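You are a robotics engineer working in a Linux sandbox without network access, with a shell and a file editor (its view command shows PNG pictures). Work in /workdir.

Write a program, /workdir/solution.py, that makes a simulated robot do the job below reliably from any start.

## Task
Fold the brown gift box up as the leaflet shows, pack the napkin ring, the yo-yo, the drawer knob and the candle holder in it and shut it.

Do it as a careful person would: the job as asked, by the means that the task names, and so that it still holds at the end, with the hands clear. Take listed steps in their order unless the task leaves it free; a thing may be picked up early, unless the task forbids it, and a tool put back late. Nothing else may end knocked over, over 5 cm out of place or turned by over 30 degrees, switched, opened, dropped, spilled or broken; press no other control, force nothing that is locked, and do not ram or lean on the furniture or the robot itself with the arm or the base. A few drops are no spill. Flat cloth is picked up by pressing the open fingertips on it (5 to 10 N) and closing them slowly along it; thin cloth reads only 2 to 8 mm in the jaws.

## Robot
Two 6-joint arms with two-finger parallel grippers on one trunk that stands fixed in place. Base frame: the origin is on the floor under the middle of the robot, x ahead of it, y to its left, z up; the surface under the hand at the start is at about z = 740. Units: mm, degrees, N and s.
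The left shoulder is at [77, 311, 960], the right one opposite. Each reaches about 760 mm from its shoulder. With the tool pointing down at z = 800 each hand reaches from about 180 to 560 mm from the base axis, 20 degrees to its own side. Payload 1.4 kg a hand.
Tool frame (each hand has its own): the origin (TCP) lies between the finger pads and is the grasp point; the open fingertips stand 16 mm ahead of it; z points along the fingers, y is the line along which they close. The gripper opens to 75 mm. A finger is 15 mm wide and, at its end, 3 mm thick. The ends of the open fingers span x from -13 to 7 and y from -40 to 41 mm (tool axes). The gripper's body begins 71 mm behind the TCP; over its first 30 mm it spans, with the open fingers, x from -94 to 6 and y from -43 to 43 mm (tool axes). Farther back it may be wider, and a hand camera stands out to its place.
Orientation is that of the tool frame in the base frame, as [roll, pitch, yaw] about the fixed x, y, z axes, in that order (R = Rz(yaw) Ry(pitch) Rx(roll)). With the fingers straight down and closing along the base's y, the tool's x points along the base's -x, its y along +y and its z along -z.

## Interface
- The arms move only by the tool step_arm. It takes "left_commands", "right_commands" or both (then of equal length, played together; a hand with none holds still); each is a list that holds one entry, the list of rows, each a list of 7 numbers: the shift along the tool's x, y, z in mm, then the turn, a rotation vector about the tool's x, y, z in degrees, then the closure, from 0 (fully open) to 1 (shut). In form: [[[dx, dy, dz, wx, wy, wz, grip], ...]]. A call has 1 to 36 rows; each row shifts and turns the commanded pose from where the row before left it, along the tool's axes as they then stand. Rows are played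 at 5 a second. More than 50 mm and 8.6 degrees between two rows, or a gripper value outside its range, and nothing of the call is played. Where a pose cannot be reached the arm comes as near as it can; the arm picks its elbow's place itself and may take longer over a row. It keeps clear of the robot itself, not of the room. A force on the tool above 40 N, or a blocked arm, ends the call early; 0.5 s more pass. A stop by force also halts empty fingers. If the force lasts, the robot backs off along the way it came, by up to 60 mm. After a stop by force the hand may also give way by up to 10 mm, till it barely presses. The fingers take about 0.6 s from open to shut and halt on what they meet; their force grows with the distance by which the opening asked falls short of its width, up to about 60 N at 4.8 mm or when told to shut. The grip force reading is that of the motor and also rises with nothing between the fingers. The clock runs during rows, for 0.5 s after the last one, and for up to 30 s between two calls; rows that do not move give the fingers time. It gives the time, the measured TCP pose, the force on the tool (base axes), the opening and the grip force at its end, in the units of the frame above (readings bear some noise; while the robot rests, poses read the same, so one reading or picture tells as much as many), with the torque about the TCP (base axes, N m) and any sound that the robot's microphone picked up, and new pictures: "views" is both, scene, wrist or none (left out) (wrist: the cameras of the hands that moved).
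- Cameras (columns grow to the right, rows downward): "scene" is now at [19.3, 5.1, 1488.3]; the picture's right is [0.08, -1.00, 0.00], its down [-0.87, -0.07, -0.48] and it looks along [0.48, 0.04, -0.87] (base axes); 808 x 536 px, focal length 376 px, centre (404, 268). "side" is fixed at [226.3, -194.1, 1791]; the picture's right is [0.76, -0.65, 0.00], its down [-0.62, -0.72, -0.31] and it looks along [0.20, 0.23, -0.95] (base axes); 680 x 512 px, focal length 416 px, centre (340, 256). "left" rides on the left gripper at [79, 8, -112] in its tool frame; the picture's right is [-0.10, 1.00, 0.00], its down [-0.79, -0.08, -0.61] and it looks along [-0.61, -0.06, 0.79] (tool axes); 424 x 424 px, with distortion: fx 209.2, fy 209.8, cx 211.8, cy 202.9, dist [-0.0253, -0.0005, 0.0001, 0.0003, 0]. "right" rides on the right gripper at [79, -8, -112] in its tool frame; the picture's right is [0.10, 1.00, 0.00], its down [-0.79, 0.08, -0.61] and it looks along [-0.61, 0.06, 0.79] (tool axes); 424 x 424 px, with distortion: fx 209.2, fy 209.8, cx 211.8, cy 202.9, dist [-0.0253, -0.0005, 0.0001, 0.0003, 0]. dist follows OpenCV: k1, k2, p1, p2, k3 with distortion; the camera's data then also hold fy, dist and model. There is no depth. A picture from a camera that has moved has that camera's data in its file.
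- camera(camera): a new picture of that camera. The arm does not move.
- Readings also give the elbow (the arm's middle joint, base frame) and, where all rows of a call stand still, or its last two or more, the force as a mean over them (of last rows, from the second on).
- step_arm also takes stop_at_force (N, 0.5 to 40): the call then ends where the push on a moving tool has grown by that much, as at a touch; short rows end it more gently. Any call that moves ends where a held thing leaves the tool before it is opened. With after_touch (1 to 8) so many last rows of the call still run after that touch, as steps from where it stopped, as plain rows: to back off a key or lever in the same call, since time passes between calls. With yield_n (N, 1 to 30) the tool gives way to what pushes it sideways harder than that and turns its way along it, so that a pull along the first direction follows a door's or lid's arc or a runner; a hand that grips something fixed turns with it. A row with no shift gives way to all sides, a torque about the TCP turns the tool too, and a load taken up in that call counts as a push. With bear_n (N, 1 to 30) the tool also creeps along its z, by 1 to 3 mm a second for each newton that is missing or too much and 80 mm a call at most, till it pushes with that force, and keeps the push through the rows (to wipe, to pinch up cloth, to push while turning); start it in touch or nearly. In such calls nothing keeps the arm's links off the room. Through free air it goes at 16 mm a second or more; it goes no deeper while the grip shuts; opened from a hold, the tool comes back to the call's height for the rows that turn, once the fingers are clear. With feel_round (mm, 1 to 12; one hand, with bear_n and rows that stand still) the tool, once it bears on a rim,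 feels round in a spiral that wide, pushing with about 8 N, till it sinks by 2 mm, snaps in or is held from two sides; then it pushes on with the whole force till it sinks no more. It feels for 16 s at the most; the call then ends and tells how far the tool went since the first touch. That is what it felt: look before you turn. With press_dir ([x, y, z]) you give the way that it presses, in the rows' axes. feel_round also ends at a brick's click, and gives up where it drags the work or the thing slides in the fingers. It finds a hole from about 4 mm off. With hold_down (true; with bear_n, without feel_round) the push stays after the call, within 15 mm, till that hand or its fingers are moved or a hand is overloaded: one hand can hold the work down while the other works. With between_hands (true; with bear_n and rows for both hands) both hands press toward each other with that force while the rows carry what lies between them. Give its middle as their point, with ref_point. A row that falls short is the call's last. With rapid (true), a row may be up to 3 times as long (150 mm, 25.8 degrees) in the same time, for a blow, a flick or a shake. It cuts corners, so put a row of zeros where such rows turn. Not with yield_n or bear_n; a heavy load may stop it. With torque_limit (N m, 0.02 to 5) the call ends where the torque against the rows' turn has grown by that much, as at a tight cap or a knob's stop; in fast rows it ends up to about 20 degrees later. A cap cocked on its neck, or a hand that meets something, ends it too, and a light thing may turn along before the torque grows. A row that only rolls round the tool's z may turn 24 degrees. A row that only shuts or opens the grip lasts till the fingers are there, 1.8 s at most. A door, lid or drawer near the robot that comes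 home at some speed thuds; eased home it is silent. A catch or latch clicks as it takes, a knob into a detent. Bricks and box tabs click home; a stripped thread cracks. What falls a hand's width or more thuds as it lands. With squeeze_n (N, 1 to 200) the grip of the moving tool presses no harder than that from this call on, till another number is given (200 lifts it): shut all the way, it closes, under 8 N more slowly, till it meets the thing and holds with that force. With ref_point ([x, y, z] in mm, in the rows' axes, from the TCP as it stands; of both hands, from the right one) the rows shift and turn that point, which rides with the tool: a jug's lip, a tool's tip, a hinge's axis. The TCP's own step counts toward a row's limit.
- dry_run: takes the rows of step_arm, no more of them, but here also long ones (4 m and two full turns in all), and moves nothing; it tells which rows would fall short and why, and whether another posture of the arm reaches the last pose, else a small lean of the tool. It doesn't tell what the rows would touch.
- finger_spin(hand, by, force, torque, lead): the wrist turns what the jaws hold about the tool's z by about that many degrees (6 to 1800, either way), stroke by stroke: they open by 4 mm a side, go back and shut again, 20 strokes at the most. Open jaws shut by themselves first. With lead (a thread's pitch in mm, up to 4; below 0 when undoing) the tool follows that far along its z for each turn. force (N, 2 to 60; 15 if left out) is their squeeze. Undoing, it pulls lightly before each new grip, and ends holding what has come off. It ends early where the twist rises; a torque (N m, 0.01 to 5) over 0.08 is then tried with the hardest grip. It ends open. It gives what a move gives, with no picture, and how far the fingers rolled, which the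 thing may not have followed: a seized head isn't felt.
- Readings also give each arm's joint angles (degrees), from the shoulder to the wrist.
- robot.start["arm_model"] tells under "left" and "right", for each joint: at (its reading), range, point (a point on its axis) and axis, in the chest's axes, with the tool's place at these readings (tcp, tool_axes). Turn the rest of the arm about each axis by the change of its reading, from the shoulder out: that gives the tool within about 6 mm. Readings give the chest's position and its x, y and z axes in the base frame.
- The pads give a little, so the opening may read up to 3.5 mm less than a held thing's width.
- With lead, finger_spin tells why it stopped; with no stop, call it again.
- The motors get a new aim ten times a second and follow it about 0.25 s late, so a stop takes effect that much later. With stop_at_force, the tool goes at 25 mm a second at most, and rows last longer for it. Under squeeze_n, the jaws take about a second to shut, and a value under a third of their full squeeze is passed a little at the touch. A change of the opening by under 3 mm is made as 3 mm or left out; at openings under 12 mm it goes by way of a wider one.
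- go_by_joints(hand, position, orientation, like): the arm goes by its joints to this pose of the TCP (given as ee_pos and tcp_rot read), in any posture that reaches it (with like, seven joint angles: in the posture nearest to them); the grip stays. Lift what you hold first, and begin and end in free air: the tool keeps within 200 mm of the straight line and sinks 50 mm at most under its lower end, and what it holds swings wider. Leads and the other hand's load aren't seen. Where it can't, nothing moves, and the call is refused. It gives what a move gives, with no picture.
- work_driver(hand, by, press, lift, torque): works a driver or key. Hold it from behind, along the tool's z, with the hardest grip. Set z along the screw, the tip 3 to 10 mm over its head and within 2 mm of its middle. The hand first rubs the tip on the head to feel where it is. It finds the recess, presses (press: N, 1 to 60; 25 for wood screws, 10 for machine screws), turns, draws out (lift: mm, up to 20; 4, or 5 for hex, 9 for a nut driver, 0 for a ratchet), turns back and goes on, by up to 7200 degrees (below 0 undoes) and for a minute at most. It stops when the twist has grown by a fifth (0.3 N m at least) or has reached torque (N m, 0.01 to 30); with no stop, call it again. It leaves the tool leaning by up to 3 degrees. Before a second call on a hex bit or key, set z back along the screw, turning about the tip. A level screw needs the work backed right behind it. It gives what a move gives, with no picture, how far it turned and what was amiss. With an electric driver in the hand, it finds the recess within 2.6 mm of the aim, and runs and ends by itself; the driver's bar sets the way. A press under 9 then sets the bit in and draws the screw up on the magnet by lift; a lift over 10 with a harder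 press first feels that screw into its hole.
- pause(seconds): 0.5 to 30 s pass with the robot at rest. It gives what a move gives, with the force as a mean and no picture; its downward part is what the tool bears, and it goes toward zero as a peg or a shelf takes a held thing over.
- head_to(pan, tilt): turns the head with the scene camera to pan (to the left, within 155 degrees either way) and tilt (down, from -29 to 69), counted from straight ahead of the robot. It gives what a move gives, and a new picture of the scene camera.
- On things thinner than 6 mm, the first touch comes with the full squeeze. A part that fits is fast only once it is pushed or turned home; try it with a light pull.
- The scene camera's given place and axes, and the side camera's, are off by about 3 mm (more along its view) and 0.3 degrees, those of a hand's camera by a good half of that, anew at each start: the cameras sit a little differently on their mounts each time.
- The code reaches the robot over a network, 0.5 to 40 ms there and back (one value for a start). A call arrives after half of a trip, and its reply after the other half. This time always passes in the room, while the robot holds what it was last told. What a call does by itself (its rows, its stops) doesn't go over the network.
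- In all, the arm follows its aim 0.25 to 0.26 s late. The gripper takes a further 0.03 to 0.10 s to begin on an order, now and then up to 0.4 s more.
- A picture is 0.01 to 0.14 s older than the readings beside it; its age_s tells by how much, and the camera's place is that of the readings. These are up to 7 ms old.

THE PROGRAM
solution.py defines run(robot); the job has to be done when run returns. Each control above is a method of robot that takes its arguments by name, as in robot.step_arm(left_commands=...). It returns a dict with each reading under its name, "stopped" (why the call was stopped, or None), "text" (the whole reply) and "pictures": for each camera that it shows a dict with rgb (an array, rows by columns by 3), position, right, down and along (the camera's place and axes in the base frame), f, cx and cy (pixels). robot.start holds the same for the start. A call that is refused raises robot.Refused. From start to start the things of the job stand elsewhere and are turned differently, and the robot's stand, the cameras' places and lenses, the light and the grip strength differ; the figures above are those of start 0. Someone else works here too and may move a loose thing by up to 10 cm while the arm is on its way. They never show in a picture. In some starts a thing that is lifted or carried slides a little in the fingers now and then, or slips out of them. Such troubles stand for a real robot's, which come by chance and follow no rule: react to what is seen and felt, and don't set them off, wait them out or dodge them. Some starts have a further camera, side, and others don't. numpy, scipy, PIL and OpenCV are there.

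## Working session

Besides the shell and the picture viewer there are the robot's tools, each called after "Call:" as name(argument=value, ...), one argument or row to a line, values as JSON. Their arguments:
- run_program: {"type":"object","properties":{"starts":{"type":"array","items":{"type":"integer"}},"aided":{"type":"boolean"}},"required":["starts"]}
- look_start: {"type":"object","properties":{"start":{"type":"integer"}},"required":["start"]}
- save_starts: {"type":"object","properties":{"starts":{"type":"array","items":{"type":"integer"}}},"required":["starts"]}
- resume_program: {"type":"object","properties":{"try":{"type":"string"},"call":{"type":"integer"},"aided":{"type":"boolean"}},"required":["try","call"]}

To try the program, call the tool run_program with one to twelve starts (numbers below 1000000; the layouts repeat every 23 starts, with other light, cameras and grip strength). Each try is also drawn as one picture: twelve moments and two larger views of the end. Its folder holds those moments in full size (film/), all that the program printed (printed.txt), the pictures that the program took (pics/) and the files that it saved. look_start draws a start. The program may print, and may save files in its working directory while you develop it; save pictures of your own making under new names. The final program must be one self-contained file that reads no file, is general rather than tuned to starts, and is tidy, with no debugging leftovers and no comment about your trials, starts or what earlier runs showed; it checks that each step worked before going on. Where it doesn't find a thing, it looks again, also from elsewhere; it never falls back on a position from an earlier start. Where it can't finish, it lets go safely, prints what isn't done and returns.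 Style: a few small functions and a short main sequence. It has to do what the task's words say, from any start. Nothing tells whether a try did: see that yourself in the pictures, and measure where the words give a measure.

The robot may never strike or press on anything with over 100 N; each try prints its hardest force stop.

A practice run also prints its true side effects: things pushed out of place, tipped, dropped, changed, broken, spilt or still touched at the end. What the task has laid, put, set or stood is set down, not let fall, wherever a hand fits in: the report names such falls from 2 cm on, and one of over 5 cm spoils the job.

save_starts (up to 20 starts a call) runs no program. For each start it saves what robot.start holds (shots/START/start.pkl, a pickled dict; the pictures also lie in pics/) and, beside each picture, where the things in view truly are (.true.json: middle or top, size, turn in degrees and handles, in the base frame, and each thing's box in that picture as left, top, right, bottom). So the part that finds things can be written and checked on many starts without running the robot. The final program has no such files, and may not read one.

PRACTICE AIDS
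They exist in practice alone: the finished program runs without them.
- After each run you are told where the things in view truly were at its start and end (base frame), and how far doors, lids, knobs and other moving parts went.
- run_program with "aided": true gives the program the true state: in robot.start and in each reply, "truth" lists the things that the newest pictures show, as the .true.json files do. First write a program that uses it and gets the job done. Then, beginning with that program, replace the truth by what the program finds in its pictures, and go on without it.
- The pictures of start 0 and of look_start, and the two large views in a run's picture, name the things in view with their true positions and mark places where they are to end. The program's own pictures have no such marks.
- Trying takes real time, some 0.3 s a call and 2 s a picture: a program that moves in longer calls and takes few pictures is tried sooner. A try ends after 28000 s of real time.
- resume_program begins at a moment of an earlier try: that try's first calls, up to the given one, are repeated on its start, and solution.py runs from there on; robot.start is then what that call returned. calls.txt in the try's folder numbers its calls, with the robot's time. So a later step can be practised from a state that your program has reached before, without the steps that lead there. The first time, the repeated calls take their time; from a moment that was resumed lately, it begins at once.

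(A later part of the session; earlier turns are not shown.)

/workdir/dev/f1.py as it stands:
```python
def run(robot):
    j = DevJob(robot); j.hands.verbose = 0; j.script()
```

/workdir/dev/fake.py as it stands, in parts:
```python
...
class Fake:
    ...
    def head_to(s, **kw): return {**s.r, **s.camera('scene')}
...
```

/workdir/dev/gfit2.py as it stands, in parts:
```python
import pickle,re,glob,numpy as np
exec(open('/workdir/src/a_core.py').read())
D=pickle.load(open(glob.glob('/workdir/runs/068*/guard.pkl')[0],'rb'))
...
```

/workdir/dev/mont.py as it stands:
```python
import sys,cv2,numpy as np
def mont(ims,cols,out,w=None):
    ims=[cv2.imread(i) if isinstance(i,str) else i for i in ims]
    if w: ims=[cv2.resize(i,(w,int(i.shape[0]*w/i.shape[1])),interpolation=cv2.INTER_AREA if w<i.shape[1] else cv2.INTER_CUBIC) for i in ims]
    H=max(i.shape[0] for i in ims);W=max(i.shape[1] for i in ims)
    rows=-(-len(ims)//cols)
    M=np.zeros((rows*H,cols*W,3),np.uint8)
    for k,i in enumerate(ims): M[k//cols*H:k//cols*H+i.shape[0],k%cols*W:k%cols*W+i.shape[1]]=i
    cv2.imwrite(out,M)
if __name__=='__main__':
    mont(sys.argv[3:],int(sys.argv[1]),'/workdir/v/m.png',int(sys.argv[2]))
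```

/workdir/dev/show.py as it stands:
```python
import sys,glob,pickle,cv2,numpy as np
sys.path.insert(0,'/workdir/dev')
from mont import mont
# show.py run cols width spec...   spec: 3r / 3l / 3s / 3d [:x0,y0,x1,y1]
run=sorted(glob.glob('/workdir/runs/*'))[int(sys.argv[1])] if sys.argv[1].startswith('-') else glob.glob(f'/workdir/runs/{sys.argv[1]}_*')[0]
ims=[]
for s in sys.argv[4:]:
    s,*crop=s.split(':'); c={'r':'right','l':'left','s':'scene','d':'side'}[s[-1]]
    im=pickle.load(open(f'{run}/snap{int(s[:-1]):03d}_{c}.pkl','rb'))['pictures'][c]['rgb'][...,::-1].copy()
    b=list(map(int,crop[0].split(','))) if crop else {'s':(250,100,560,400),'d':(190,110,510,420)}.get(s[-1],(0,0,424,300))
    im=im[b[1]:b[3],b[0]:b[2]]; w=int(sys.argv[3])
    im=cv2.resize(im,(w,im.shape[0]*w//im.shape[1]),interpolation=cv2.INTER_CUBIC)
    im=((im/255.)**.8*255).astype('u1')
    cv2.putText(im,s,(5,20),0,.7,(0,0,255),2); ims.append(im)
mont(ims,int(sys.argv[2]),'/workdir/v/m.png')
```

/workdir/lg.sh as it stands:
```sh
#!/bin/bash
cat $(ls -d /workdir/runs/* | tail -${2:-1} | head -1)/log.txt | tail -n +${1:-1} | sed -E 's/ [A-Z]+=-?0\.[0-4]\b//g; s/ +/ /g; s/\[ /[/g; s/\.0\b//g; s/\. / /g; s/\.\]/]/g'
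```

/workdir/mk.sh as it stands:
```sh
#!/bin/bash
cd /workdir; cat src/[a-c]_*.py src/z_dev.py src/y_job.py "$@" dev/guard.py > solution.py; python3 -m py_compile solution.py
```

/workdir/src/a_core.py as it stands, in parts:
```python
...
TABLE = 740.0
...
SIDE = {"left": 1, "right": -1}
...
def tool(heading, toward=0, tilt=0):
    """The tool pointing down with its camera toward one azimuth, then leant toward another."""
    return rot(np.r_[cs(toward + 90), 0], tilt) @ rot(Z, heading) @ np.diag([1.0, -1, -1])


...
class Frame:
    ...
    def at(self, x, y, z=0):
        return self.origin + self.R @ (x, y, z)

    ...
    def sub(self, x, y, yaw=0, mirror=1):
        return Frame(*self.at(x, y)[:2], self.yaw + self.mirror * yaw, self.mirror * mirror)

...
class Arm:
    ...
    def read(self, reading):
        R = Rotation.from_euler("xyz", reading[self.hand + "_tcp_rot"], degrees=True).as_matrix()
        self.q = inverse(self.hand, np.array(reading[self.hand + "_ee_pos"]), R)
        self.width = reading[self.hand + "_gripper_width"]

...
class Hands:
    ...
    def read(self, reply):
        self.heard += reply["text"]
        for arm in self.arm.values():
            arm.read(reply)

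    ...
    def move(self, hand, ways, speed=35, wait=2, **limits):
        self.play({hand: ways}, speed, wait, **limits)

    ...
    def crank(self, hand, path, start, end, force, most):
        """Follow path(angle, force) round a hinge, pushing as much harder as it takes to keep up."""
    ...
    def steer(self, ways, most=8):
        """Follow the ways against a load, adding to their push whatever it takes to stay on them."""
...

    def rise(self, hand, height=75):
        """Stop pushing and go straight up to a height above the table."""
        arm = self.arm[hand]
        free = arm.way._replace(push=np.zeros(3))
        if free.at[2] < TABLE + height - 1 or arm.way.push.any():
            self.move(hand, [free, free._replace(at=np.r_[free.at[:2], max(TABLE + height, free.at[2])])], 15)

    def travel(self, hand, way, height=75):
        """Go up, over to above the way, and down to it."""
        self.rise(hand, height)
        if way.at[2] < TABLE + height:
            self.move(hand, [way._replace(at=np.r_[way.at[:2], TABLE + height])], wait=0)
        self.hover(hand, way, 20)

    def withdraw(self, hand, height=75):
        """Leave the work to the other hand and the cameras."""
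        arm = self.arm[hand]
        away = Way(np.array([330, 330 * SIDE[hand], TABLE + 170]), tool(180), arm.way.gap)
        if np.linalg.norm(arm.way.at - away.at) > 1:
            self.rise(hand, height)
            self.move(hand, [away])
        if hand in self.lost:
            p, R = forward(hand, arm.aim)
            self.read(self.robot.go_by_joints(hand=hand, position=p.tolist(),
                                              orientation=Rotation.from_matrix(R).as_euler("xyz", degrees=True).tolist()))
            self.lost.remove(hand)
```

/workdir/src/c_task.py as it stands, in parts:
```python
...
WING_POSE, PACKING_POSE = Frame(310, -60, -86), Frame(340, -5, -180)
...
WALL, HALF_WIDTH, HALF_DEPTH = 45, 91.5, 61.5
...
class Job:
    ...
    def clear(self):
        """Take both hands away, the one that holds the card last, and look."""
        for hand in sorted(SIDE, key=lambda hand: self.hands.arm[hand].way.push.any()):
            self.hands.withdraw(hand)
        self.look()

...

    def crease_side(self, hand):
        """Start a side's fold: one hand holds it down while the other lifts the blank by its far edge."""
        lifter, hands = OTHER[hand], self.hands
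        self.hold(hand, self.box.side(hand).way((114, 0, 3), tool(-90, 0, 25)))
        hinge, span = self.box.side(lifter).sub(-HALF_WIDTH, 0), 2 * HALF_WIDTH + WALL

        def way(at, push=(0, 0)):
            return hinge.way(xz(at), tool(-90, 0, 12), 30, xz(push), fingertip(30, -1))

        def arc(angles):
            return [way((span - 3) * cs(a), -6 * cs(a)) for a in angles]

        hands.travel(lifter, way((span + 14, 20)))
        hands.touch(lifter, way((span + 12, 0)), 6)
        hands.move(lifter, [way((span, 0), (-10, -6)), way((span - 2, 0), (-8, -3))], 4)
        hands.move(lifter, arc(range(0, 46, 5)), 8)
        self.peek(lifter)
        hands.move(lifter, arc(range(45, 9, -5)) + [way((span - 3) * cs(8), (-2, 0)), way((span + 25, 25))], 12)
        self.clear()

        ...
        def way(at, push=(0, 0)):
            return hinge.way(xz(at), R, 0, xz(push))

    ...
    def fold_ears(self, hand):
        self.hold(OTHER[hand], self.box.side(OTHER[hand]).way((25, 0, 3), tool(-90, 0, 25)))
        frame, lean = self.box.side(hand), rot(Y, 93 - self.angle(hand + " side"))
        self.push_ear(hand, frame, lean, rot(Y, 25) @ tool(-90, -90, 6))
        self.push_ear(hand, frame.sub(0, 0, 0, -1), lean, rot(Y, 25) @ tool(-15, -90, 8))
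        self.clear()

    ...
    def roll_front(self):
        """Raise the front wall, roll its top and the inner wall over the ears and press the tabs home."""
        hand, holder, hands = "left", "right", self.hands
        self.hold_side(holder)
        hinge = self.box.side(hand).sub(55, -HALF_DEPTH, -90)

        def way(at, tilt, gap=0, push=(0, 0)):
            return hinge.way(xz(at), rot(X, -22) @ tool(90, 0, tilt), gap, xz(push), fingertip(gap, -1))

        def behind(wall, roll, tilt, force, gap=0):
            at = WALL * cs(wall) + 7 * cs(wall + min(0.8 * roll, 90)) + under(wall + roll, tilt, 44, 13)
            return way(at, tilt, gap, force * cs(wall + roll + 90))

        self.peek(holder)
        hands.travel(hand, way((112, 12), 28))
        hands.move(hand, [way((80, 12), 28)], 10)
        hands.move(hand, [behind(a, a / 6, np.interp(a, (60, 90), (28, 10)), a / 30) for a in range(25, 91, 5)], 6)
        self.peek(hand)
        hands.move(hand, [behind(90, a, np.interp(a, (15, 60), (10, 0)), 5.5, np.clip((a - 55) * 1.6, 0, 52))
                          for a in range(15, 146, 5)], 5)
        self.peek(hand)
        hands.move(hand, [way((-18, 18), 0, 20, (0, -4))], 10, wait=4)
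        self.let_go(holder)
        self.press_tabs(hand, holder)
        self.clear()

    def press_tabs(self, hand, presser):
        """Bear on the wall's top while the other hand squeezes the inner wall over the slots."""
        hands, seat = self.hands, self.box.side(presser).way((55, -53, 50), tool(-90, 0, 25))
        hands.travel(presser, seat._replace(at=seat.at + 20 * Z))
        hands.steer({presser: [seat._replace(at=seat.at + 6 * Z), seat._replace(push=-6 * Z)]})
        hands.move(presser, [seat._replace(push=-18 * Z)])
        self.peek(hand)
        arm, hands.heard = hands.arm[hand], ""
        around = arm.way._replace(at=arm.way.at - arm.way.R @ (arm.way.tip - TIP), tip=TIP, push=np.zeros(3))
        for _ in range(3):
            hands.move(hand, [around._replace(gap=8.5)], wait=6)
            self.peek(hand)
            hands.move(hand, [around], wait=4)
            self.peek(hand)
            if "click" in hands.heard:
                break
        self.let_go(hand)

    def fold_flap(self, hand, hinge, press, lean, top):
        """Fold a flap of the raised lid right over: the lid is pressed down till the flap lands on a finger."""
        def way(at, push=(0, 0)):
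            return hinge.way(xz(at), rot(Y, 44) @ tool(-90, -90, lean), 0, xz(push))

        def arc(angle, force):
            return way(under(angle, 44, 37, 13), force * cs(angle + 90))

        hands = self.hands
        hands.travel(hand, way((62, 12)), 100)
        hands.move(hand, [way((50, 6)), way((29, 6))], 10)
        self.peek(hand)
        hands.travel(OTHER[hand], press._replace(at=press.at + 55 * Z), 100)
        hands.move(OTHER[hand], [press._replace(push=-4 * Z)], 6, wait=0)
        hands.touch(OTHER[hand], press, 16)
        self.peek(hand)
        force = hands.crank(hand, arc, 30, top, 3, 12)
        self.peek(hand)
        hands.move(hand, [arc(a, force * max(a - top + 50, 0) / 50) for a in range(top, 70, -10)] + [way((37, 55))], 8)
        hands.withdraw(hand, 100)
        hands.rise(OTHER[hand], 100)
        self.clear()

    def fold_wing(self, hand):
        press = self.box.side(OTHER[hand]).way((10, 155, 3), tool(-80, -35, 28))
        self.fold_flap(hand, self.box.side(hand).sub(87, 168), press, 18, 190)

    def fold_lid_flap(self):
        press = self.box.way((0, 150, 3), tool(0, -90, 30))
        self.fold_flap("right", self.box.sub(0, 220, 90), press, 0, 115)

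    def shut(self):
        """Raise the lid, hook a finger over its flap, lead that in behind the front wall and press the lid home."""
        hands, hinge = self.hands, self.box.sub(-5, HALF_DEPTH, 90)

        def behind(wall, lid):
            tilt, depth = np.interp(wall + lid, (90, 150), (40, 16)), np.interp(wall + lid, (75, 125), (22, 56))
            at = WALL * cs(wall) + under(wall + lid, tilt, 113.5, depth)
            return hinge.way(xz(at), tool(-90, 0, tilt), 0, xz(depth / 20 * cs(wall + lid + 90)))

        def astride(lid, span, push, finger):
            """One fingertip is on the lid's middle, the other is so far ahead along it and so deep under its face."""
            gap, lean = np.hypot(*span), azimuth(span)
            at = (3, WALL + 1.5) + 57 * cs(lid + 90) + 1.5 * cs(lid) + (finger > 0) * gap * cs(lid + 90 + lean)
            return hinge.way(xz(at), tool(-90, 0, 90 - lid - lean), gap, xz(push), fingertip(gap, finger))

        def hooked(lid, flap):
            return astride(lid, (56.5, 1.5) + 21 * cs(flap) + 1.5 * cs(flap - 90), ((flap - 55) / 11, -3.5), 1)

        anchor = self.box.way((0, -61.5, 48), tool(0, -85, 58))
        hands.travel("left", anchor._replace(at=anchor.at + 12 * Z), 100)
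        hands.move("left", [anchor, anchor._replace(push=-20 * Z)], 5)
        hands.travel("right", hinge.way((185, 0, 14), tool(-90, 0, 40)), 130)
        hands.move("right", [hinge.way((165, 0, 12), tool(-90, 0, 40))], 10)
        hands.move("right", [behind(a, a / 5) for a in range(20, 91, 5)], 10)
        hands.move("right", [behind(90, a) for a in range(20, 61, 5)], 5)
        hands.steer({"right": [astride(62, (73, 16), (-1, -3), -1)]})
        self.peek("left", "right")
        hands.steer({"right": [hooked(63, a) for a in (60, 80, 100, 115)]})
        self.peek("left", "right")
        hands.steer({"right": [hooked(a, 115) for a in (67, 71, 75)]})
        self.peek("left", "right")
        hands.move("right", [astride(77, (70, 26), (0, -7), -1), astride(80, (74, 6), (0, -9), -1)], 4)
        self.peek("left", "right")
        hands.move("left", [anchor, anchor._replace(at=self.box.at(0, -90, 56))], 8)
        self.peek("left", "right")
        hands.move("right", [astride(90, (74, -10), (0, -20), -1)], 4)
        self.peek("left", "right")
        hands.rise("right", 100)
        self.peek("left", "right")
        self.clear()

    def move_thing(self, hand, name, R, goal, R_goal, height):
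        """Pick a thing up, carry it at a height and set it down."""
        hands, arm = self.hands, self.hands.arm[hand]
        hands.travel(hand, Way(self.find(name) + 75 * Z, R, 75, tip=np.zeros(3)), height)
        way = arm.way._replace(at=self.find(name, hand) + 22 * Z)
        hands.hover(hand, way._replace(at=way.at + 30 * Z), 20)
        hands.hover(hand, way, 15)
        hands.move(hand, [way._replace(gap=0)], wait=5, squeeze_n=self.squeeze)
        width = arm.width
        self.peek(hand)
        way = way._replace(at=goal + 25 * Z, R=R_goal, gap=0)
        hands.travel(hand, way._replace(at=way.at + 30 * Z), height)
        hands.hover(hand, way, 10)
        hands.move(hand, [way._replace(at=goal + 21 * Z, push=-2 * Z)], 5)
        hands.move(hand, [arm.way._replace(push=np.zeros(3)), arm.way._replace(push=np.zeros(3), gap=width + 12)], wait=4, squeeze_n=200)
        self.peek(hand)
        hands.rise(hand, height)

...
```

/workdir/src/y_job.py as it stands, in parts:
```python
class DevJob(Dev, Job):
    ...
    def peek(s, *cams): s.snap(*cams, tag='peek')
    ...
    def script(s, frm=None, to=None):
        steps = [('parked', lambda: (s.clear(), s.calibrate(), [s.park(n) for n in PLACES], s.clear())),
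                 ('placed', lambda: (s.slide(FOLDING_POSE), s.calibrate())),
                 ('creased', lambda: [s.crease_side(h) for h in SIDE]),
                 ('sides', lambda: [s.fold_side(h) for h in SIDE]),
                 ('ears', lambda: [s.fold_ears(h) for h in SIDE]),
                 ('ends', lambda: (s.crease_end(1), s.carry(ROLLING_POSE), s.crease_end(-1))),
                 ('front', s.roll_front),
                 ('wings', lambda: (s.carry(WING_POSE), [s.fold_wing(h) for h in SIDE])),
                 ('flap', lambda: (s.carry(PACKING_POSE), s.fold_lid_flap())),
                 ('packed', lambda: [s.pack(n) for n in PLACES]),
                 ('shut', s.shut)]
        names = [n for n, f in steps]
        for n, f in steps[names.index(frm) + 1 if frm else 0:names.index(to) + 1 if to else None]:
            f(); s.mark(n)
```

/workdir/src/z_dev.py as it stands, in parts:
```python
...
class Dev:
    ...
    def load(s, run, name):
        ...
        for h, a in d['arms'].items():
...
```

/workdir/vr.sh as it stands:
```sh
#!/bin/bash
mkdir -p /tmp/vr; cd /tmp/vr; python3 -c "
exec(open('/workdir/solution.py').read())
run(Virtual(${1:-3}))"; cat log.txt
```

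View /workdir/v/m.png

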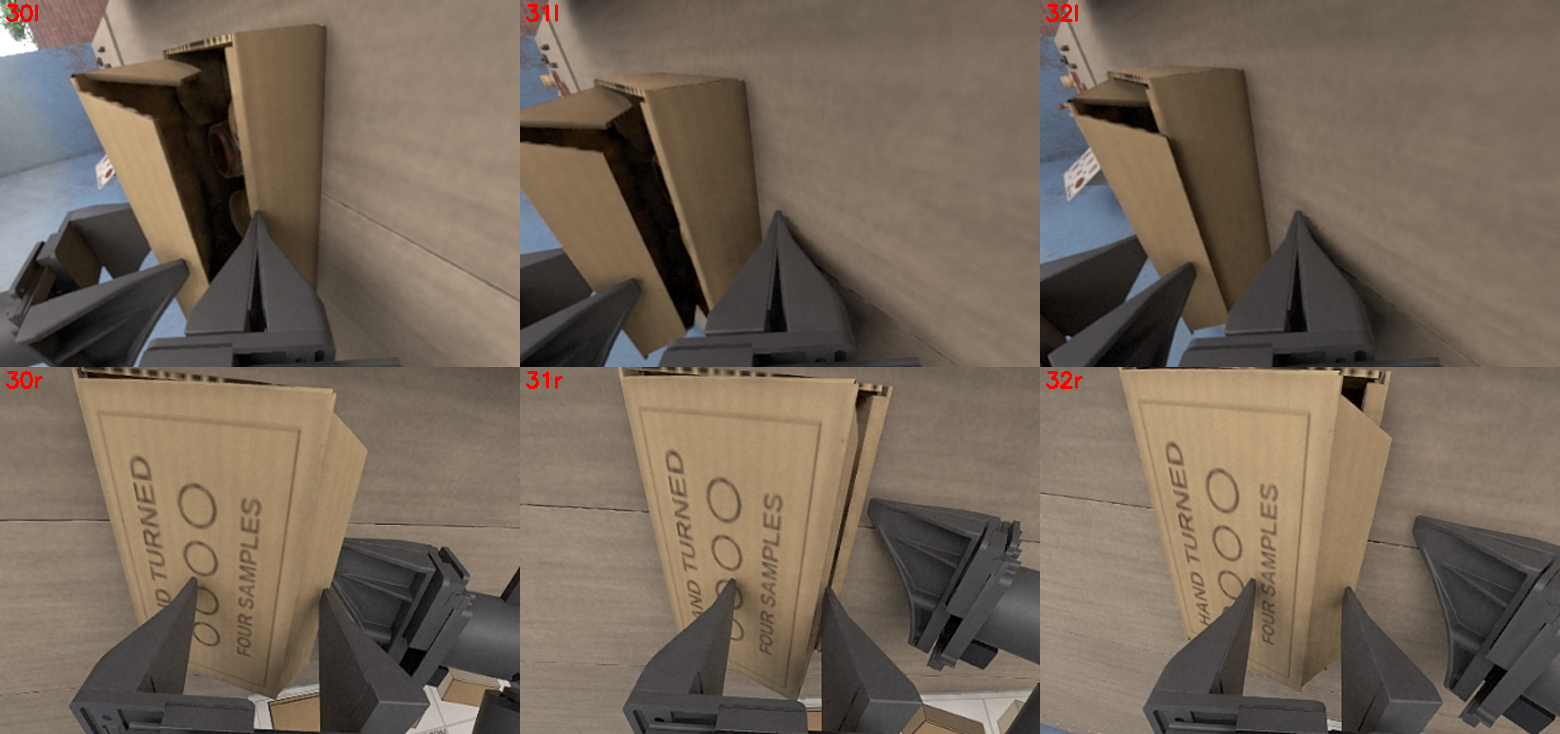

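```bash
cd /workdir && python3 - <<'E'
p='src/c_task.py'; s=open(p).read()
s=s.replace("self.box.sub(-5, HALF_DEPTH, 90)","self.box.sub(15, HALF_DEPTH, 90)")
s=s.replace('''        anchor = self.box.way((0, -61.5, 48), tool(0, -85, 58))
        hands.travel("left", anchor._replace(at=anchor.at + 12 * Z), 100)
        hands.move("left", [anchor, anchor._replace(push=-20 * Z)], 5)
''','''        anchor = self.box.way((-18, -54, 50), tool(0, -85, 62))
        hands.bear("left", anchor, 20)
        self.peek("left")
''')
s=s.replace("self.box.at(0, -90, 56)","self.box.at(-18, -95, 58)")
s=s.replace('''        hands.travel(presser, seat._replace(at=seat.at + 20 * Z))
        hands.steer({presser: [seat._replace(at=seat.at + 6 * Z), seat._replace(push=-6 * Z)]})
        hands.move(presser, [seat._replace(push=-18 * Z)])
''','''        hands.bear(presser, seat, 18)
''')
s=s.replace("press, 0, 115)","press, 0, 100)")
open(p,'w').write(s)
p='src/a_core.py'; s=open(p).read()
s=s.replace('''    def rise(''','''    def bear(self, hand, way, force):
        """Set a fingertip down on a narrow place and press on it."""
        self.travel(hand, way._replace(at=way.at + 20 * Z), 100)
        self.steer({hand: [way._replace(at=way.at + 6 * Z), way._replace(push=-6 * Z)]})
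        self.move(hand, [way._replace(push=-force * Z)])

    def rise(''')
open(p,'w').write(s)
E
cat > dev/f2.py <<'E'
def run(robot):
    j = DevJob(robot); j.hands.verbose = 1
    if j.hands.virtual: j.box=PACKING_POSE; j.clear()
    else: j.load('073','packed')
    j.script('packed')
E
./mk.sh dev/f2.py; ./vr.sh
```

```text
!! r steer<steer room 19 arms -5 leaf 187 [325.  38. 795.] [48. 51. 70. 65. 96. 48.]
!! r shut<script room 21 arms -14 leaf 185 [325. -22. 803.] [48. 51. 69. 65. 95. 48.]
-- shut
```

Call:
resume_program(
  try="073_start1",
  call=595,
  aided=true,
)

```text
start 1: the program ran to its end; ended at 1069 s after 59 calls; force stops 0; side effects: none; picture: runs/074_start1/film.png
truly, at the start (base frame, mm): brown gift box middle [315.0, -69.0, 741.0], turned -80.0 degrees; napkin ring middle [374.0, 238.0, 754.0], turned -19.0 degrees; brown gift box inside top [317.0, -69.0, 743.0], turned -80.0 degrees; yo-yo middle [262.0, 174.0, 754.0], turned 93.0 degrees; drawer knob middle [336.0, -310.0, 753.0], turned 1.0 degrees; candle holder middle [253.0, -388.0, 753.0], turned -74.0 degrees; brown gift box right side middle [335.0, -182.0, 741.0], turned to 0.0 degrees (shut 90.0, open 0.0); brown gift box right back ear middle [418.0, -167.0, 741.0], turned to 0.0 degrees (shut 90.0, open 0.0); brown gift box right front ear middle [250.0, -197.0, 741.0], turned to -0.0 degrees (shut 90.0, open 0.0); brown gift box left side middle [295.0, 43.0, 741.0], turned to 0.0 degrees (shut 90.0, open 0.0); brown gift box left front ear middle [210.0, 28.0, 741.0], turned to -0.0 degrees (shut 90.0, open 0.0); brown gift box left back ear middle [378.0, 57.0, 741.0], turned to 0.0 degrees (shut 90.0, open 0.0); brown gift box right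 lid wing middle [497.0, -142.0, 741.0], turned to 0.0 degrees (shut 90.0, open 0.0); brown gift box front wall middle [232.0, -84.0, 741.0], turned to -0.0 degrees (shut 90.0, open 0.0); brown gift box wall top middle [207.0, -89.0, 741.0], turned to -0.0 degrees (shut 90.0, open 0.0); brown gift box inner wall middle [182.0, -93.0, 741.0], turned to 0.0 degrees (shut 90.0, open 0.0)
truly, at the end (base frame, mm): brown gift box middle [340.0, -10.0, 741.0], turned -180.0 degrees; napkin ring middle [320.0, -40.0, 757.0], turned -24.0 degrees; brown gift box inside top [340.0, -12.0, 743.0], turned -180.0 degrees; yo-yo middle [379.0, -25.0, 757.0], turned 94.0 degrees; drawer knob middle [346.0, 15.0, 756.0], turned -45.0 degrees; candle holder middle [293.0, 6.0, 756.0], turned -129.0 degrees; brown gift box back wall middle [341.0, -73.0, 764.0], turned to 87.5 degrees (shut 90.0, open 0.0); brown gift box wall top middle [340.0, 48.0, 786.0], turned to 91.1 degrees (shut 90.0, open 0.0); brown gift box right back ear middle [274.0, -69.0, 764.0], turned to 89.4 degrees (shut 90.0, open 0.0); brown gift box front wall middle [340.0, 51.0, 764.0], turned to 89.3 degrees (shut 90.0, open 0.0); brown gift box left back ear middle [407.0, -69.0, 764.0], turned to 89.4 degrees (shut 90.0, open 0.0); brown gift box inner wall middle [340.0, 44.0, 764.0], turned to 88.0 degrees (shut 90.0, open 0.0); brown gift box lid flap middle [340.0, 40.0, 762.0], turned to 83.7 degrees (shut 90.0, open 0.0); box leaflet middle [650.0, 249.0, 873.0], turned -85.0 degrees; brown gift box lid middle [340.0, -17.0, 783.0], turned to 95.9 degrees (shut 90.0, open 0.0); brown gift box right lid wing middle [257.0, -16.0, 767.0], turned to 101.9 degrees (shut 90.0, open 0.0)
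truly, parts that move: brown gift box right side turns from 90 (shut) to 0 (open) degrees: 0 at the start, 0 to 89.8 on the way, 89.8 at the end; brown gift box right back ear turns from 90 (shut) to 0 (open) degrees: 0 at the start, 0 to 90.1 on the way, 89.4 at the end; brown gift box right front ear turns from 90 (shut) to 0 (open) degrees: -0 at the start, -0 to 89.6 on the way, 89.6 at the end; brown gift box left side turns from 90 (shut) to 0 (open) degrees: 0 at the start, 0 to 89.8 on the way, 89.8 at the end; brown gift box left front ear turns from 90 (shut) to 0 (open) degrees: -0 at the start, -0 to -0 on the way, -0 at the end; brown gift box left back ear turns from 90 (shut) to 0 (open) degrees: 0 at the start, 0 to 89.4 on the way, 89.4 at the end; brown gift box right lid wing turns from 90 (shut) to 0 (open) degrees: 0 at the start, 0 to 172 on the way, 101.9 at the end; brown gift box front wall turns from 90 (shut) to 0 (open) degrees: -0 at the start, -0 to 90.5 on the way, 89.3 at the end
```

```bash
cd /workdir; ./lg.sh | sed -E 's/ [LR]([BF]E|S)=[0-9]+//g; s/<script//' | grep -v crank | tail -34; python3 dev/show.py -1 4 400 1l 2l 3l 4l 1r 2r 3r 4r
```

```text
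 steer 8 l e [1 1 -4] push [0 -1 -2]
1011 l bear<shut [-17 -50 48] e [1 4 -2] F [-1 1 18] w0 
 #0 peek [342, -11, 741] -180 0 BW=16 FW=90 IW=94 LF=66 WT=85
1017 r shut [20 226 14] e [5 -0 2] F [-3 1 -0] w0 
1025 r shut [16 43 114] e [1 -1 1] F [3 4 1] w0 
1029 r shut [17 8 81] e [2 -5 2] F [3 4 3] w0 
 steer 2 r e [2 -1 0] push [-1 -4 -3]
 #1 peek [341, -10, 744] -180 3 BW=91 FW=89 IW=88 LLW=96 LID=59 LF=66 RLW=103 WT=91
 steer 10 r e [-2 0 -1] push [1 4 -2]
 #2 peek [341, -10, 741] -180 0 BW=83 FW=89 IW=88 LLW=95 LID=67 LF=104 RLW=103 WT=91
 steer 6 r e [1 2 2] push [2 3 -1]
 #3 peek [341, -10, 741] -180 0 BW=85 FW=89 IW=88 LLW=95 LID=73 LF=108 RLW=103 WT=91
1053 r shut [21 18 47] e [6 10 -11] F [-3 -3 3] w74.6 
 #4 peek [341, -10, 741] -180 0 BW=87 FW=89 IW=88 LID=90 LF=92 RLW=102 WT=91
1057 l shut [-21 -94 56] e [-3 1 -2] F [1 1 -2] w0 
 #5 peek [341, -10, 741] -180 0 BW=87 FW=89 IW=88 LID=90 LF=89 RLW=102 WT=91
1058 r shut [20 17 43] e [5 10 -5] F [-2 -3 16] w74.4 
 #6 peek [340, -10, 741] -180 0 BW=88 FW=89 IW=88 LID=96 LF=84 RLW=102 WT=91
 #7 peek [340, -10, 741] -180 0 FW=89 IW=88 LLW=94 LID=96 LF=84 RLW=102 WT=91
 #8 [340, -10, 741] -180 0 BW=88 FW=89 IW=88 LID=96 LF=84 WT=91
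MARK shut call 654
```

```bash
cd /workdir
cat dev/mont.py; python3 - <<'E'
import sys,pickle,cv2,numpy as np
sys.path.insert(0,'dev')
from mont import mont
ims=[]
for n in range(23):
    s=pickle.load(open(f'shots/{n}/start.pkl','rb')); p=s['pictures']['scene']
    im=p['rgb'][...,::-1][100:400,140:700].copy(); im=cv2.resize(im,(392,210),interpolation=cv2.INTER_AREA); cv2.putText(im,str(n),(5,20),0,.7,(0,0,255),2); ims.append(im)
    print(n,np.round(p['position']),round(p['f']),s['head pan, tilt'],'side' in s['pictures'],end=' | ')
mont(ims,4,'v/m.png')
E
```

```text
import sys,cv2,numpy as np
def mont(ims,cols,out,w=None):
    ims=[cv2.imread(i) if isinstance(i,str) else i for i in ims]
    if w: ims=[cv2.resize(i,(w,int(i.shape[0]*w/i.shape[1])),interpolation=cv2.INTER_AREA if w<i.shape[1] else cv2.INTER_CUBIC) for i in ims]
    H=max(i.shape[0] for i in ims);W=max(i.shape[1] for i in ims)
    rows=-(-len(ims)//cols)
    M=np.zeros((rows*H,cols*W,3),np.uint8)
    for k,i in enumerate(ims): M[k//cols*H:k//cols*H+i.shape[0],k%cols*W:k%cols*W+i.shape[1]]=i
    cv2.imwrite(out,M)
if __name__=='__main__':
    mont(sys.argv[3:],int(sys.argv[1]),'/workdir/v/m.png',int(sys.argv[2]))
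0 [  19.    5. 1488.] 376 [4.5, 61.0] True | 1 [  11.   -6. 1482.] 351 [-6.1, 67.4] True | 2 [  14.   -8. 1484.] 407 [-7.6, 64.7] True | 3 [  20.   -7. 1489.] 333 [-6.2, 60.5] True | 4 [  17.   -3. 1486.] 410 [-2.6, 63.4] True | 5 [  12.   10. 1483.] 413 [9.8, 66.1] True | 6 [  18.  -11. 1487.] 324 [-9.9, 61.9] True | 7 [  17.  -20. 1489.] 310 [-17.3, 60.8] True | 8 [  12.   -2. 1482.] 352 [-1.7, 67.5] True | 9 [  13.  -22. 1486.] 403 [-20.1, 63.0] True | 10 [   5.   33. 1484.] 331 [32.8, 64.9] True | 11 [  13.  -17. 1484.] 352 [-16.1, 64.7] True | 12 [  17.   10. 1487.] 398 [8.6, 62.5] True | 13 [  24.  -16. 1496.] 302 [-13.0, 54.8] True | 14 [  14.  -18. 1486.] 310 [-17.1, 63.6] True | 15 [  13.  -12. 1484.] 399 [-11.8, 65.5] True | 16 [  21.    0. 1490.] 369 [0.1, 59.7] True | 17 [  15.   -9. 1485.] 358 [-8.5, 64.1] True | 18 [  12.  -11. 1483.] 332 [-10.5, 66.1] True | 19 [  13.  -12. 1484.] 350 [-11.5, 65.3] True | 20 [  14.    8. 1484.] 409 [7.9, 64.9] True | 21 [  17.  -21. 1489.] 398 [-18.6, 60.2] True | 22 [  16.  -15. 1487.] 420 [-13.9, 62.7] True | 
```

View /workdir/v/m.png

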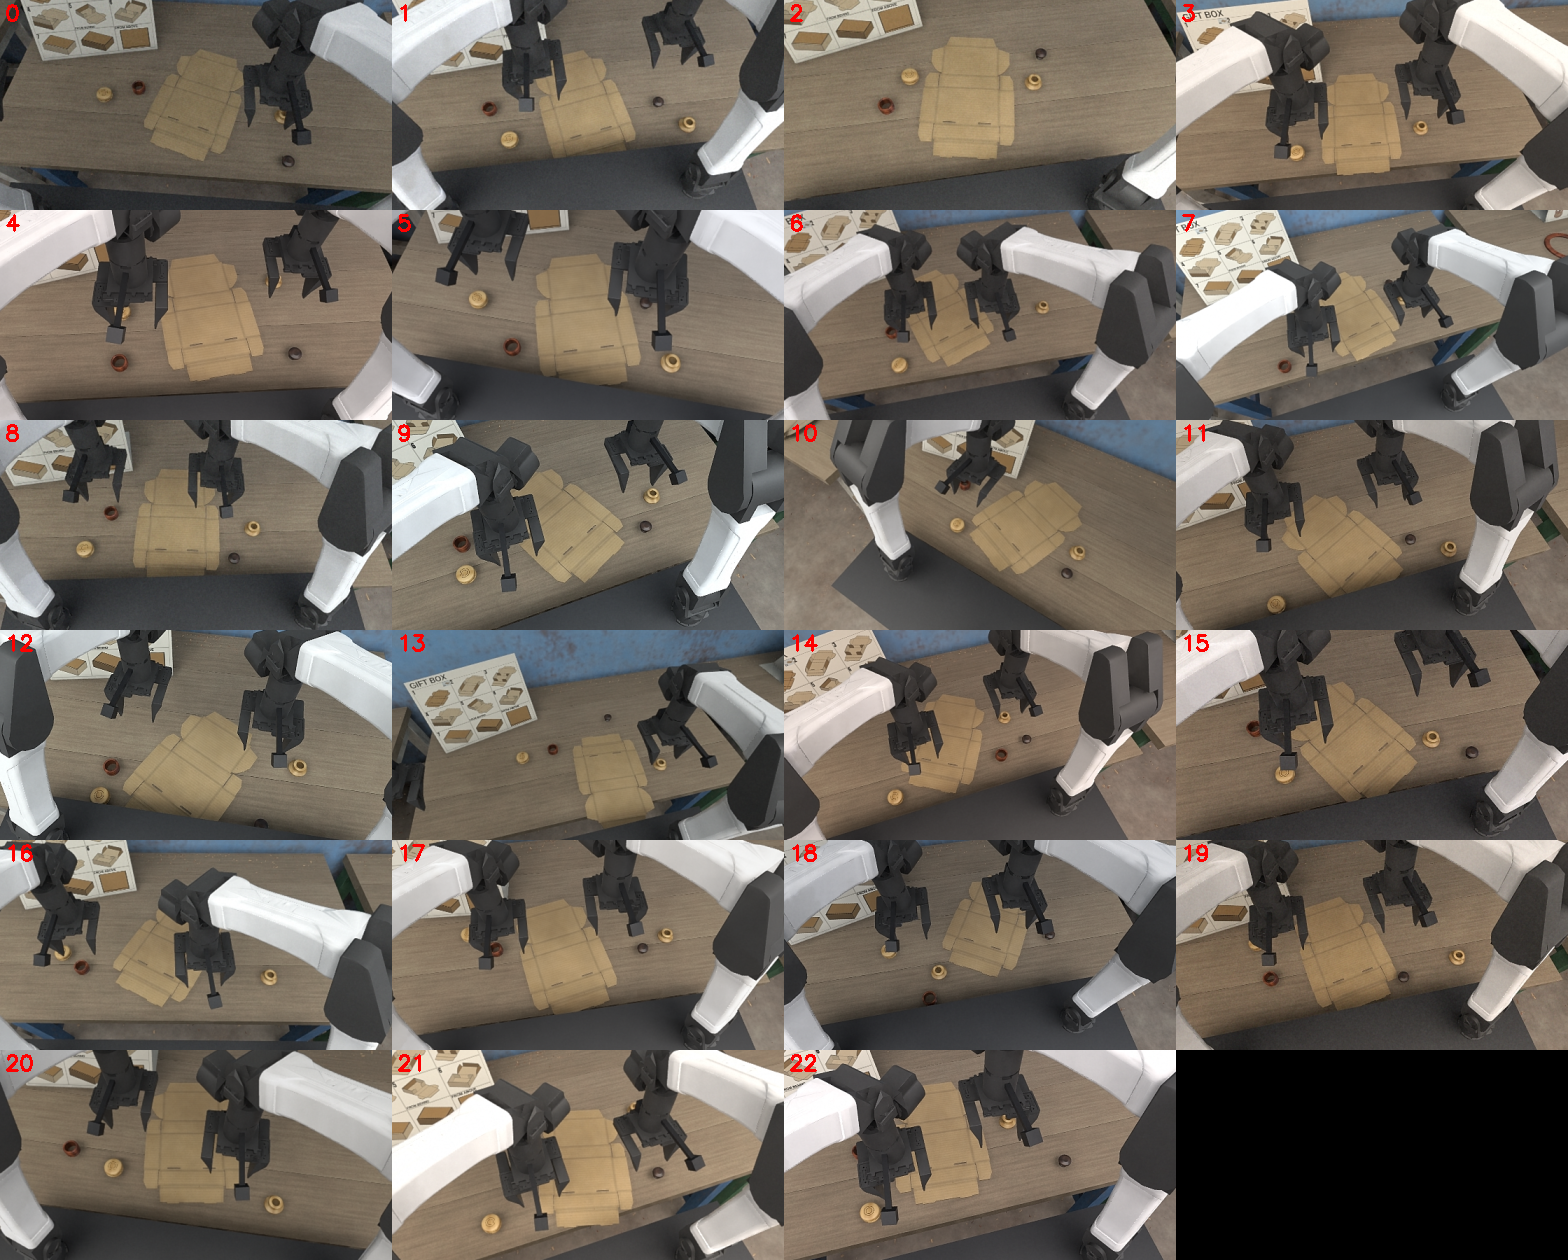

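```bash
cd /workdir && python3 - <<'E'
import re
p='src/c_task.py'; s=open(p).read()
# keep only a few peeks
def strip(fn):
    global s
    a=s.index("    def "+fn+"("); b=s.index("\n    def ",a+10)
    s=s[:a]+re.sub(r" +self\.peek\(.*\)\n","",s[a:b+1])+s[b+1:]
for fn in ("crease_side","sweep","push_ear","fold_flap","press_tabs","move_thing"): strip(fn)
s=s.replace("        self.peek(holder)\n","")
s=s.replace('self.peek("left", "right")','self.peek("left")')
s=s.replace("force = hands.crank(hand, arc, 30, top, 3, 12)","force = hands.crank(hand, arc, 30, 100, 3, 12)\n        if top > 100:\n            force = hands.crank(hand, arc, 100, top, force, 5)")
s=s.replace("press, 18, 190)","press, 18, 185)")
s=s.replace('''        hands.move("right", [astride(90, (74, -10), (0, -20), -1)], 4)
''','''        hands.steer({"right": [astride(90, (74, -10), (0, -5), -1)]})
''')
open(p,'w').write(s)
p='src/a_core.py'; s=open(p).read()
s=s.replace("np.array([330, 330 * SIDE[hand], TABLE + 170])","np.array([310, 420 * SIDE[hand], TABLE + 180])")
open(p,'w').write(s)
p='src/y_job.py'; s=open(p).read()
s=s.replace("('parked', lambda: (s.clear(),","('parked', lambda: (s.hands.virtual or s.hands.robot.head_to(pan=-3, tilt=64), s.clear(),")
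open(p,'w').write(s)
E
./mk.sh dev/f1.py; ./vr.sh 1 | head
```

```text
Traceback (most recent call last):
  File "<string>", line 3, in <module>
    run(Virtual(1))
    ~~~^^^^^^^^^^^^
  File "<string>", line 910, in run
  File "<string>", line 906, in run
  File "<string>", line 904, in script
  File "<string>", line 891, in <lambda>
  File "<string>", line 743, in park
  File "<string>", line 889, in find
KeyError: 'candle holder'
```

Call:
run_program(
  starts=[9,12,13],
  aided=true,
)

```text
start 9: the program ran to its end; ended at 449 s after 245 calls; force stops 1, the hardest at 46 N; side effects: gift box is still touched; gift box left front ear is still touched; picture: runs/075_start9/film.png
truly, at the start (base frame, mm): brown gift box middle [408.0, -135.0, 741.0], turned -64.0 degrees; napkin ring middle [454.0, 169.0, 754.0], turned 12.0 degrees; brown gift box inside top [409.0, -134.0, 743.0], turned -64.0 degrees; yo-yo middle [358.0, 172.0, 754.0], turned 93.0 degrees; drawer knob middle [327.0, -356.0, 753.0], turned -112.0 degrees; candle holder middle [425.0, -428.0, 753.0], turned -164.0 degrees; brown gift box right front ear middle [379.0, -276.0, 741.0], turned to -0.0 degrees (shut 90.0, open 0.0); brown gift box left front ear middle [280.0, -70.0, 741.0], turned to -0.0 degrees (shut 90.0, open 0.0); brown gift box left side middle [358.0, -32.0, 741.0], turned to 0.0 degrees (shut 90.0, open 0.0); brown gift box right side middle [457.0, -238.0, 741.0], turned to 0.0 degrees (shut 90.0, open 0.0); brown gift box wall top middle [309.0, -183.0, 741.0], turned to -0.0 degrees (shut 90.0, open 0.0); brown gift box inner wall middle [286.0, -194.0, 741.0], turned to 0.0 degrees (shut 90.0, open 0.0); brown gift box front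 wall middle [332.0, -172.0, 741.0], turned to -0.0 degrees (shut 90.0, open 0.0); brown gift box left back ear middle [433.0, 4.0, 741.0], turned to 0.0 degrees (shut 90.0, open 0.0); brown gift box right back ear middle [533.0, -201.0, 741.0], turned to 0.0 degrees (shut 90.0, open 0.0); brown gift box back wall middle [484.0, -98.0, 741.0], turned to -0.0 degrees (shut 90.0, open 0.0)
truly, at the end (base frame, mm): brown gift box middle [374.0, -97.0, 741.0], turned -95.0 degrees; napkin ring middle [421.0, 293.0, 782.0], turned 12.0 degrees; brown gift box inside top [376.0, -97.0, 743.0], turned -95.0 degrees; yo-yo middle [420.0, 291.0, 754.0], turned 94.0 degrees; drawer knob middle [348.0, -436.0, 753.0], turned -113.0 degrees; candle holder middle [428.0, -435.0, 753.0], turned -165.0 degrees; brown gift box left front ear middle [296.0, 1.0, 764.0], turned to 6.8 degrees (shut 90.0, open 0.0); brown gift box right side middle [365.0, -193.0, 764.0], turned to 76.7 degrees (shut 90.0, open 0.0); brown gift box front wall middle [290.0, -89.0, 742.0], turned to 0.1 degrees (shut 90.0, open 0.0); brown gift box back wall middle [458.0, -104.0, 742.0], turned to 0.1 degrees (shut 90.0, open 0.0); brown gift box left side middle [383.0, -4.0, 764.0], turned to 85.7 degrees (shut 90.0, open 0.0); brown gift box right front ear middle [278.0, -185.0, 763.0], turned to -0.9 degrees (shut 90.0, open 0.0); brown gift box wall top middle [264.0, -86.0, 742.0], turned to -0.0 degrees (shut 90.0, open 0.0); brown gift box right back ear middle [448.0, -201.0, 763.0], turned to -0.9 degrees (shut 90.0, open 0.0); brown gift box inner wall middle [239.0, -84.0, 742.0], turned to -0.0 degrees (shut 90.0, open 0.0); brown gift box left back ear middle [466.0, -11.0, 764.0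], turned to -0.7 degrees (shut 90.0, open 0.0)
truly, parts that move: brown gift box right front ear turns from 90 (shut) to 0 (open) degrees: -0 at the start, -8.4 to 0.2 on the way, -0.9 at the end; brown gift box left front ear turns from 90 (shut) to 0 (open) degrees: -0 at the start, -8.5 to 6.8 on the way, 6.8 at the end; brown gift box left side turns from 90 (shut) to 0 (open) degrees: 0 at the start, -0.1 to 138.6 on the way, 85.7 at the end; brown gift box right side turns from 90 (shut) to 0 (open) degrees: 0 at the start, -0.1 to 138.6 on the way, 76.7 at the end; brown gift box wall top turns from 90 (shut) to 0 (open) degrees: -0 at the start, -0 to -0 on the way, -0 at the end; brown gift box inner wall turns from 90 (shut) to 0 (open) degrees: 0 at the start, 0 to 0 on the way, -0 at the end; brown gift box front wall turns from 90 (shut) to 0 (open) degrees: -0 at the start, -0 to 1.7 on the way, 0.1 at the end; brown gift box left back ear turns from 90 (shut) to 0 (open) degrees: 0 at the start, -8.5 to 0.4 on the way, -0.7 at the end

start 12: the program ran to its end; ended at 438 s after 236 calls; force stops 1, the hardest at 40 N; side effects: gift box is still touched; gift box left front ear is still touched; picture: runs/075_start12/film.png
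truly, at the start (base frame, mm): brown gift box middle [280.0, 52.0, 741.0], turned -119.0 degrees; napkin ring middle [295.0, 262.0, 754.0], turned -172.0 degrees; brown gift box inside top [281.0, 51.0, 743.0], turned -119.0 degrees; yo-yo middle [206.0, 269.0, 754.0], turned 16.0 degrees; drawer knob middle [192.0, -165.0, 753.0], turned -90.0 degrees; candle holder middle [376.0, -268.0, 753.0], turned 165.0 degrees; brown gift box right back ear middle [298.0, -89.0, 741.0], turned to 0.0 degrees (shut 90.0, open 0.0); brown gift box left side middle [335.0, 151.0, 741.0], turned to 0.0 degrees (shut 90.0, open 0.0); brown gift box right lid wing middle [375.0, -120.0, 741.0], turned to 0.0 degrees (shut 90.0, open 0.0); brown gift box left back ear middle [408.0, 111.0, 741.0], turned to 0.0 degrees (shut 90.0, open 0.0); brown gift box left front ear middle [259.0, 193.0, 741.0], turned to -0.0 degrees (shut 90.0, open 0.0); brown gift box right side middle [225.0, -48.0, 741.0], turned to 0.0 degrees (shut 90.0, open 0.0); brown gift box back wall middle [354.0, 11.0, 741.0], turned to -0.0 degrees (shut 90.0, open 0.0); brown gift box lid middle [423.0, -28.0, 741.0], turned to -0.0 degrees (shut 90.0, open 0.0); brown gift box left lid wing middle [475.0, 61.0, 741.0], turned to 0.0 degrees (shut 90.0, open 0.0); brown gift box front wall middle [206.0, 92.0, 741.0], turned to -0.0 degrees (shut 90.0, open 0.0)
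truly, at the end (base frame, mm): brown gift box middle [378.0, -99.0, 741.0], turned -94.0 degrees; napkin ring middle [295.0, 262.0, 754.0], turned -172.0 degrees; brown gift box inside top [380.0, -99.0, 743.0], turned -94.0 degrees; yo-yo middle [421.0, 284.0, 754.0], turned 16.0 degrees; drawer knob middle [355.0, -430.0, 753.0], turned -89.0 degrees; candle holder middle [440.0, -430.0, 753.0], turned 167.0 degrees; brown gift box left front ear middle [299.0, 1.0, 764.0], turned to -1.3 degrees (shut 90.0, open 0.0); brown gift box right side middle [371.0, -193.0, 764.0], turned to 81.4 degrees (shut 90.0, open 0.0); brown gift box front wall middle [294.0, -92.0, 742.0], turned to 0.1 degrees (shut 90.0, open 0.0); brown gift box left side middle [386.0, -7.0, 764.0], turned to 88.1 degrees (shut 90.0, open 0.0); brown gift box back wall middle [462.0, -105.0, 742.0], turned to 0.1 degrees (shut 90.0, open 0.0); brown gift box right front ear middle [285.0, -188.0, 764.0], turned to -2.5 degrees (shut 90.0, open 0.0); brown gift box wall top middle [269.0, -90.0, 742.0], turned to -0.0 degrees (shut 90.0, open 0.0); brown gift box right back ear middle [454.0, -201.0, 763.0], turned to -2.5 degrees (shut 90.0, open 0.0); brown gift box inner wall middle [243.0, -88.0, 742.0], turned to -0.0 degrees (shut 90.0, open 0.0); brown gift box left back ear middle [469.0, -11.0, 764.0], turned to -4.1 degrees (shut 90.0, open 0.0)
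truly, parts that move: brown gift box right back ear turns from 90 (shut) to 0 (open) degrees: 0 at the start, -15.8 to 0.3 on the way, -2.5 at the end; brown gift box left side turns from 90 (shut) to 0 (open) degrees: 0 at the start, -0.1 to 145.6 on the way, 88.1 at the end; brown gift box right lid wing turns from 90 (shut) to 0 (open) degrees: 0 at the start, 0 to 1.5 on the way, 1.3 at the end; brown gift box left back ear turns from 90 (shut) to 0 (open) degrees: 0 at the start, -25.6 to 0.4 on the way, -4.1 at the end; brown gift box left front ear turns from 90 (shut) to 0 (open) degrees: -0 at the start, -25.6 to 0.2 on the way, -1.3 at the end; brown gift box right side turns from 90 (shut) to 0 (open) degrees: 0 at the start, -0.1 to 141.9 on the way, 81.4 at the end; brown gift box back wall turns from 90 (shut) to 0 (open) degrees: -0 at the start, -0.1 to 11.4 on the way, 0.1 at the end; brown gift box lid turns from 90 (shut) to 0 (open) degrees: -0 at the start, -0 to 1.1 on the way, 0 at the end

start 13: the program ran to its end; ended at 101 s after 61 calls; force stops 0; side effects: none; picture: runs/075_start13/film.png
truly, at the start (base frame, mm): brown gift box middle [426.0, -241.0, 741.0], turned 86.0 degrees; napkin ring middle [550.0, -31.0, 754.0], turned 88.0 degrees; brown gift box inside top [425.0, -241.0, 743.0], turned 86.0 degrees; yo-yo middle [536.0, 98.0, 754.0], turned 177.0 degrees; drawer knob middle [673.0, -316.0, 753.0], turned 163.0 degrees; candle holder middle [380.0, -446.0, 753.0], turned -84.0 degrees; brown gift box left lid wing middle [253.0, -331.0, 741.0], turned to 0.0 degrees (shut 90.0, open 0.0); brown gift box left back ear middle [334.0, -348.0, 741.0], turned to 0.0 degrees (shut 90.0, open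 0.0); brown gift box lid middle [264.0, -228.0, 741.0], turned to -0.0 degrees (shut 90.0, open 0.0); brown gift box back wall middle [342.0, -234.0, 741.0], turned to -0.0 degrees (shut 90.0, open 0.0); brown gift box left side middle [418.0, -355.0, 741.0], turned to 0.0 degrees (shut 90.0, open 0.0); brown gift box lid flap middle [189.0, -223.0, 741.0], turned to -0.0 degrees (shut 90.0, open 0.0); brown gift box right lid wing middle [269.0, -125.0, 741.0], turned to 0.0 degrees (shut 90.0, open 0.0); brown gift box left front ear middle [504.0, -361.0, 741.0], turned to -0.0 degrees (shut 90.0, open 0.0); brown gift box right back ear middle [352.0, -121.0, 741.0], turned to 0.0 degrees (shut 90.0, open 0.0); brown gift box front wall middle [510.0, -247.0, 741.0], turned to -0.0 degrees (shut 90.0, open 0.0)
truly, at the end (base frame, mm): brown gift box middle [426.0, -241.0, 741.0], turned 86.0 degrees; napkin ring middle [376.0, 253.0, 762.0], turned -128.0 degrees; brown gift box inside top [425.0, -241.0, 743.0], turned 86.0 degrees; yo-yo middle [455.0, 284.0, 754.0], turned 176.0 degrees; drawer knob middle [702.0, -324.0, 756.0], turned 135.0 degrees; candle holder middle [380.0, -446.0, 753.0], turned -84.0 degrees; brown gift box inner wall middle [562.0, -251.0, 741.0], turned to -0.0 degrees (shut 90.0, open 0.0); brown gift box wall top middle [536.0, -249.0, 741.0], turned to -0.0 degrees (shut 90.0, open 0.0); brown gift box left front ear middle [504.0, -361.0, 741.0], turned to -0.0 degrees (shut 90.0, open 0.0); brown gift box front wall middle [510.0, -247.0, 741.0], turned to -0.0 degrees (shut 90.0, open 0.0); brown gift box right front ear middle [522.0, -134.0, 741.0], turned to -0.0 degrees (shut 90.0, open 0.0); brown gift box left side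 middle [418.0, -355.0, 741.0], turned to 0.0 degrees (shut 90.0, open 0.0); brown gift box right side middle [435.0, -127.0, 741.0], turned to 0.0 degrees (shut 90.0, open 0.0); brown gift box left back ear middle [334.0, -348.0, 741.0], turned to 0.0 degrees (shut 90.0, open 0.0); brown gift box back wall middle [342.0, -234.0, 741.0], turned to -0.0 degrees (shut 90.0, open 0.0); box leaflet middle [788.0, 240.0, 873.0], turned -75.0 degrees
truly, parts that move: brown gift box left lid wing turns from 90 (shut) to 0 (open) degrees: 0 at the start, 0 to 0 on the way, 0 at the end; brown gift box left back ear turns from 90 (shut) to 0 (open) degrees: 0 at the start, 0 to 0 on the way, 0 at the end; brown gift box lid turns from 90 (shut) to 0 (open) degrees: -0 at the start, -0 to -0 on the way, -0 at the end; brown gift box back wall turns from 90 (shut) to 0 (open) degrees: -0 at the start, -0 to -0 on the way, -0 at the end; brown gift box left side turns from 90 (shut) to 0 (open) degrees: 0 at the start, 0 to 0 on the way, 0 at the end; brown gift box lid flap turns from 90 (shut) to 0 (open) degrees: -0 at the start, -0 to -0 on the way, -0 at the end; brown gift box right lid wing turns from 90 (shut) to 0 (open) degrees: 0 at the start, 0 to 0 on the way, 0 at the end; brown gift box left front ear turns from 90 (shut) to 0 (open) degrees: -0 at the start, -0 to -0 on the way, -0 at the end
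```

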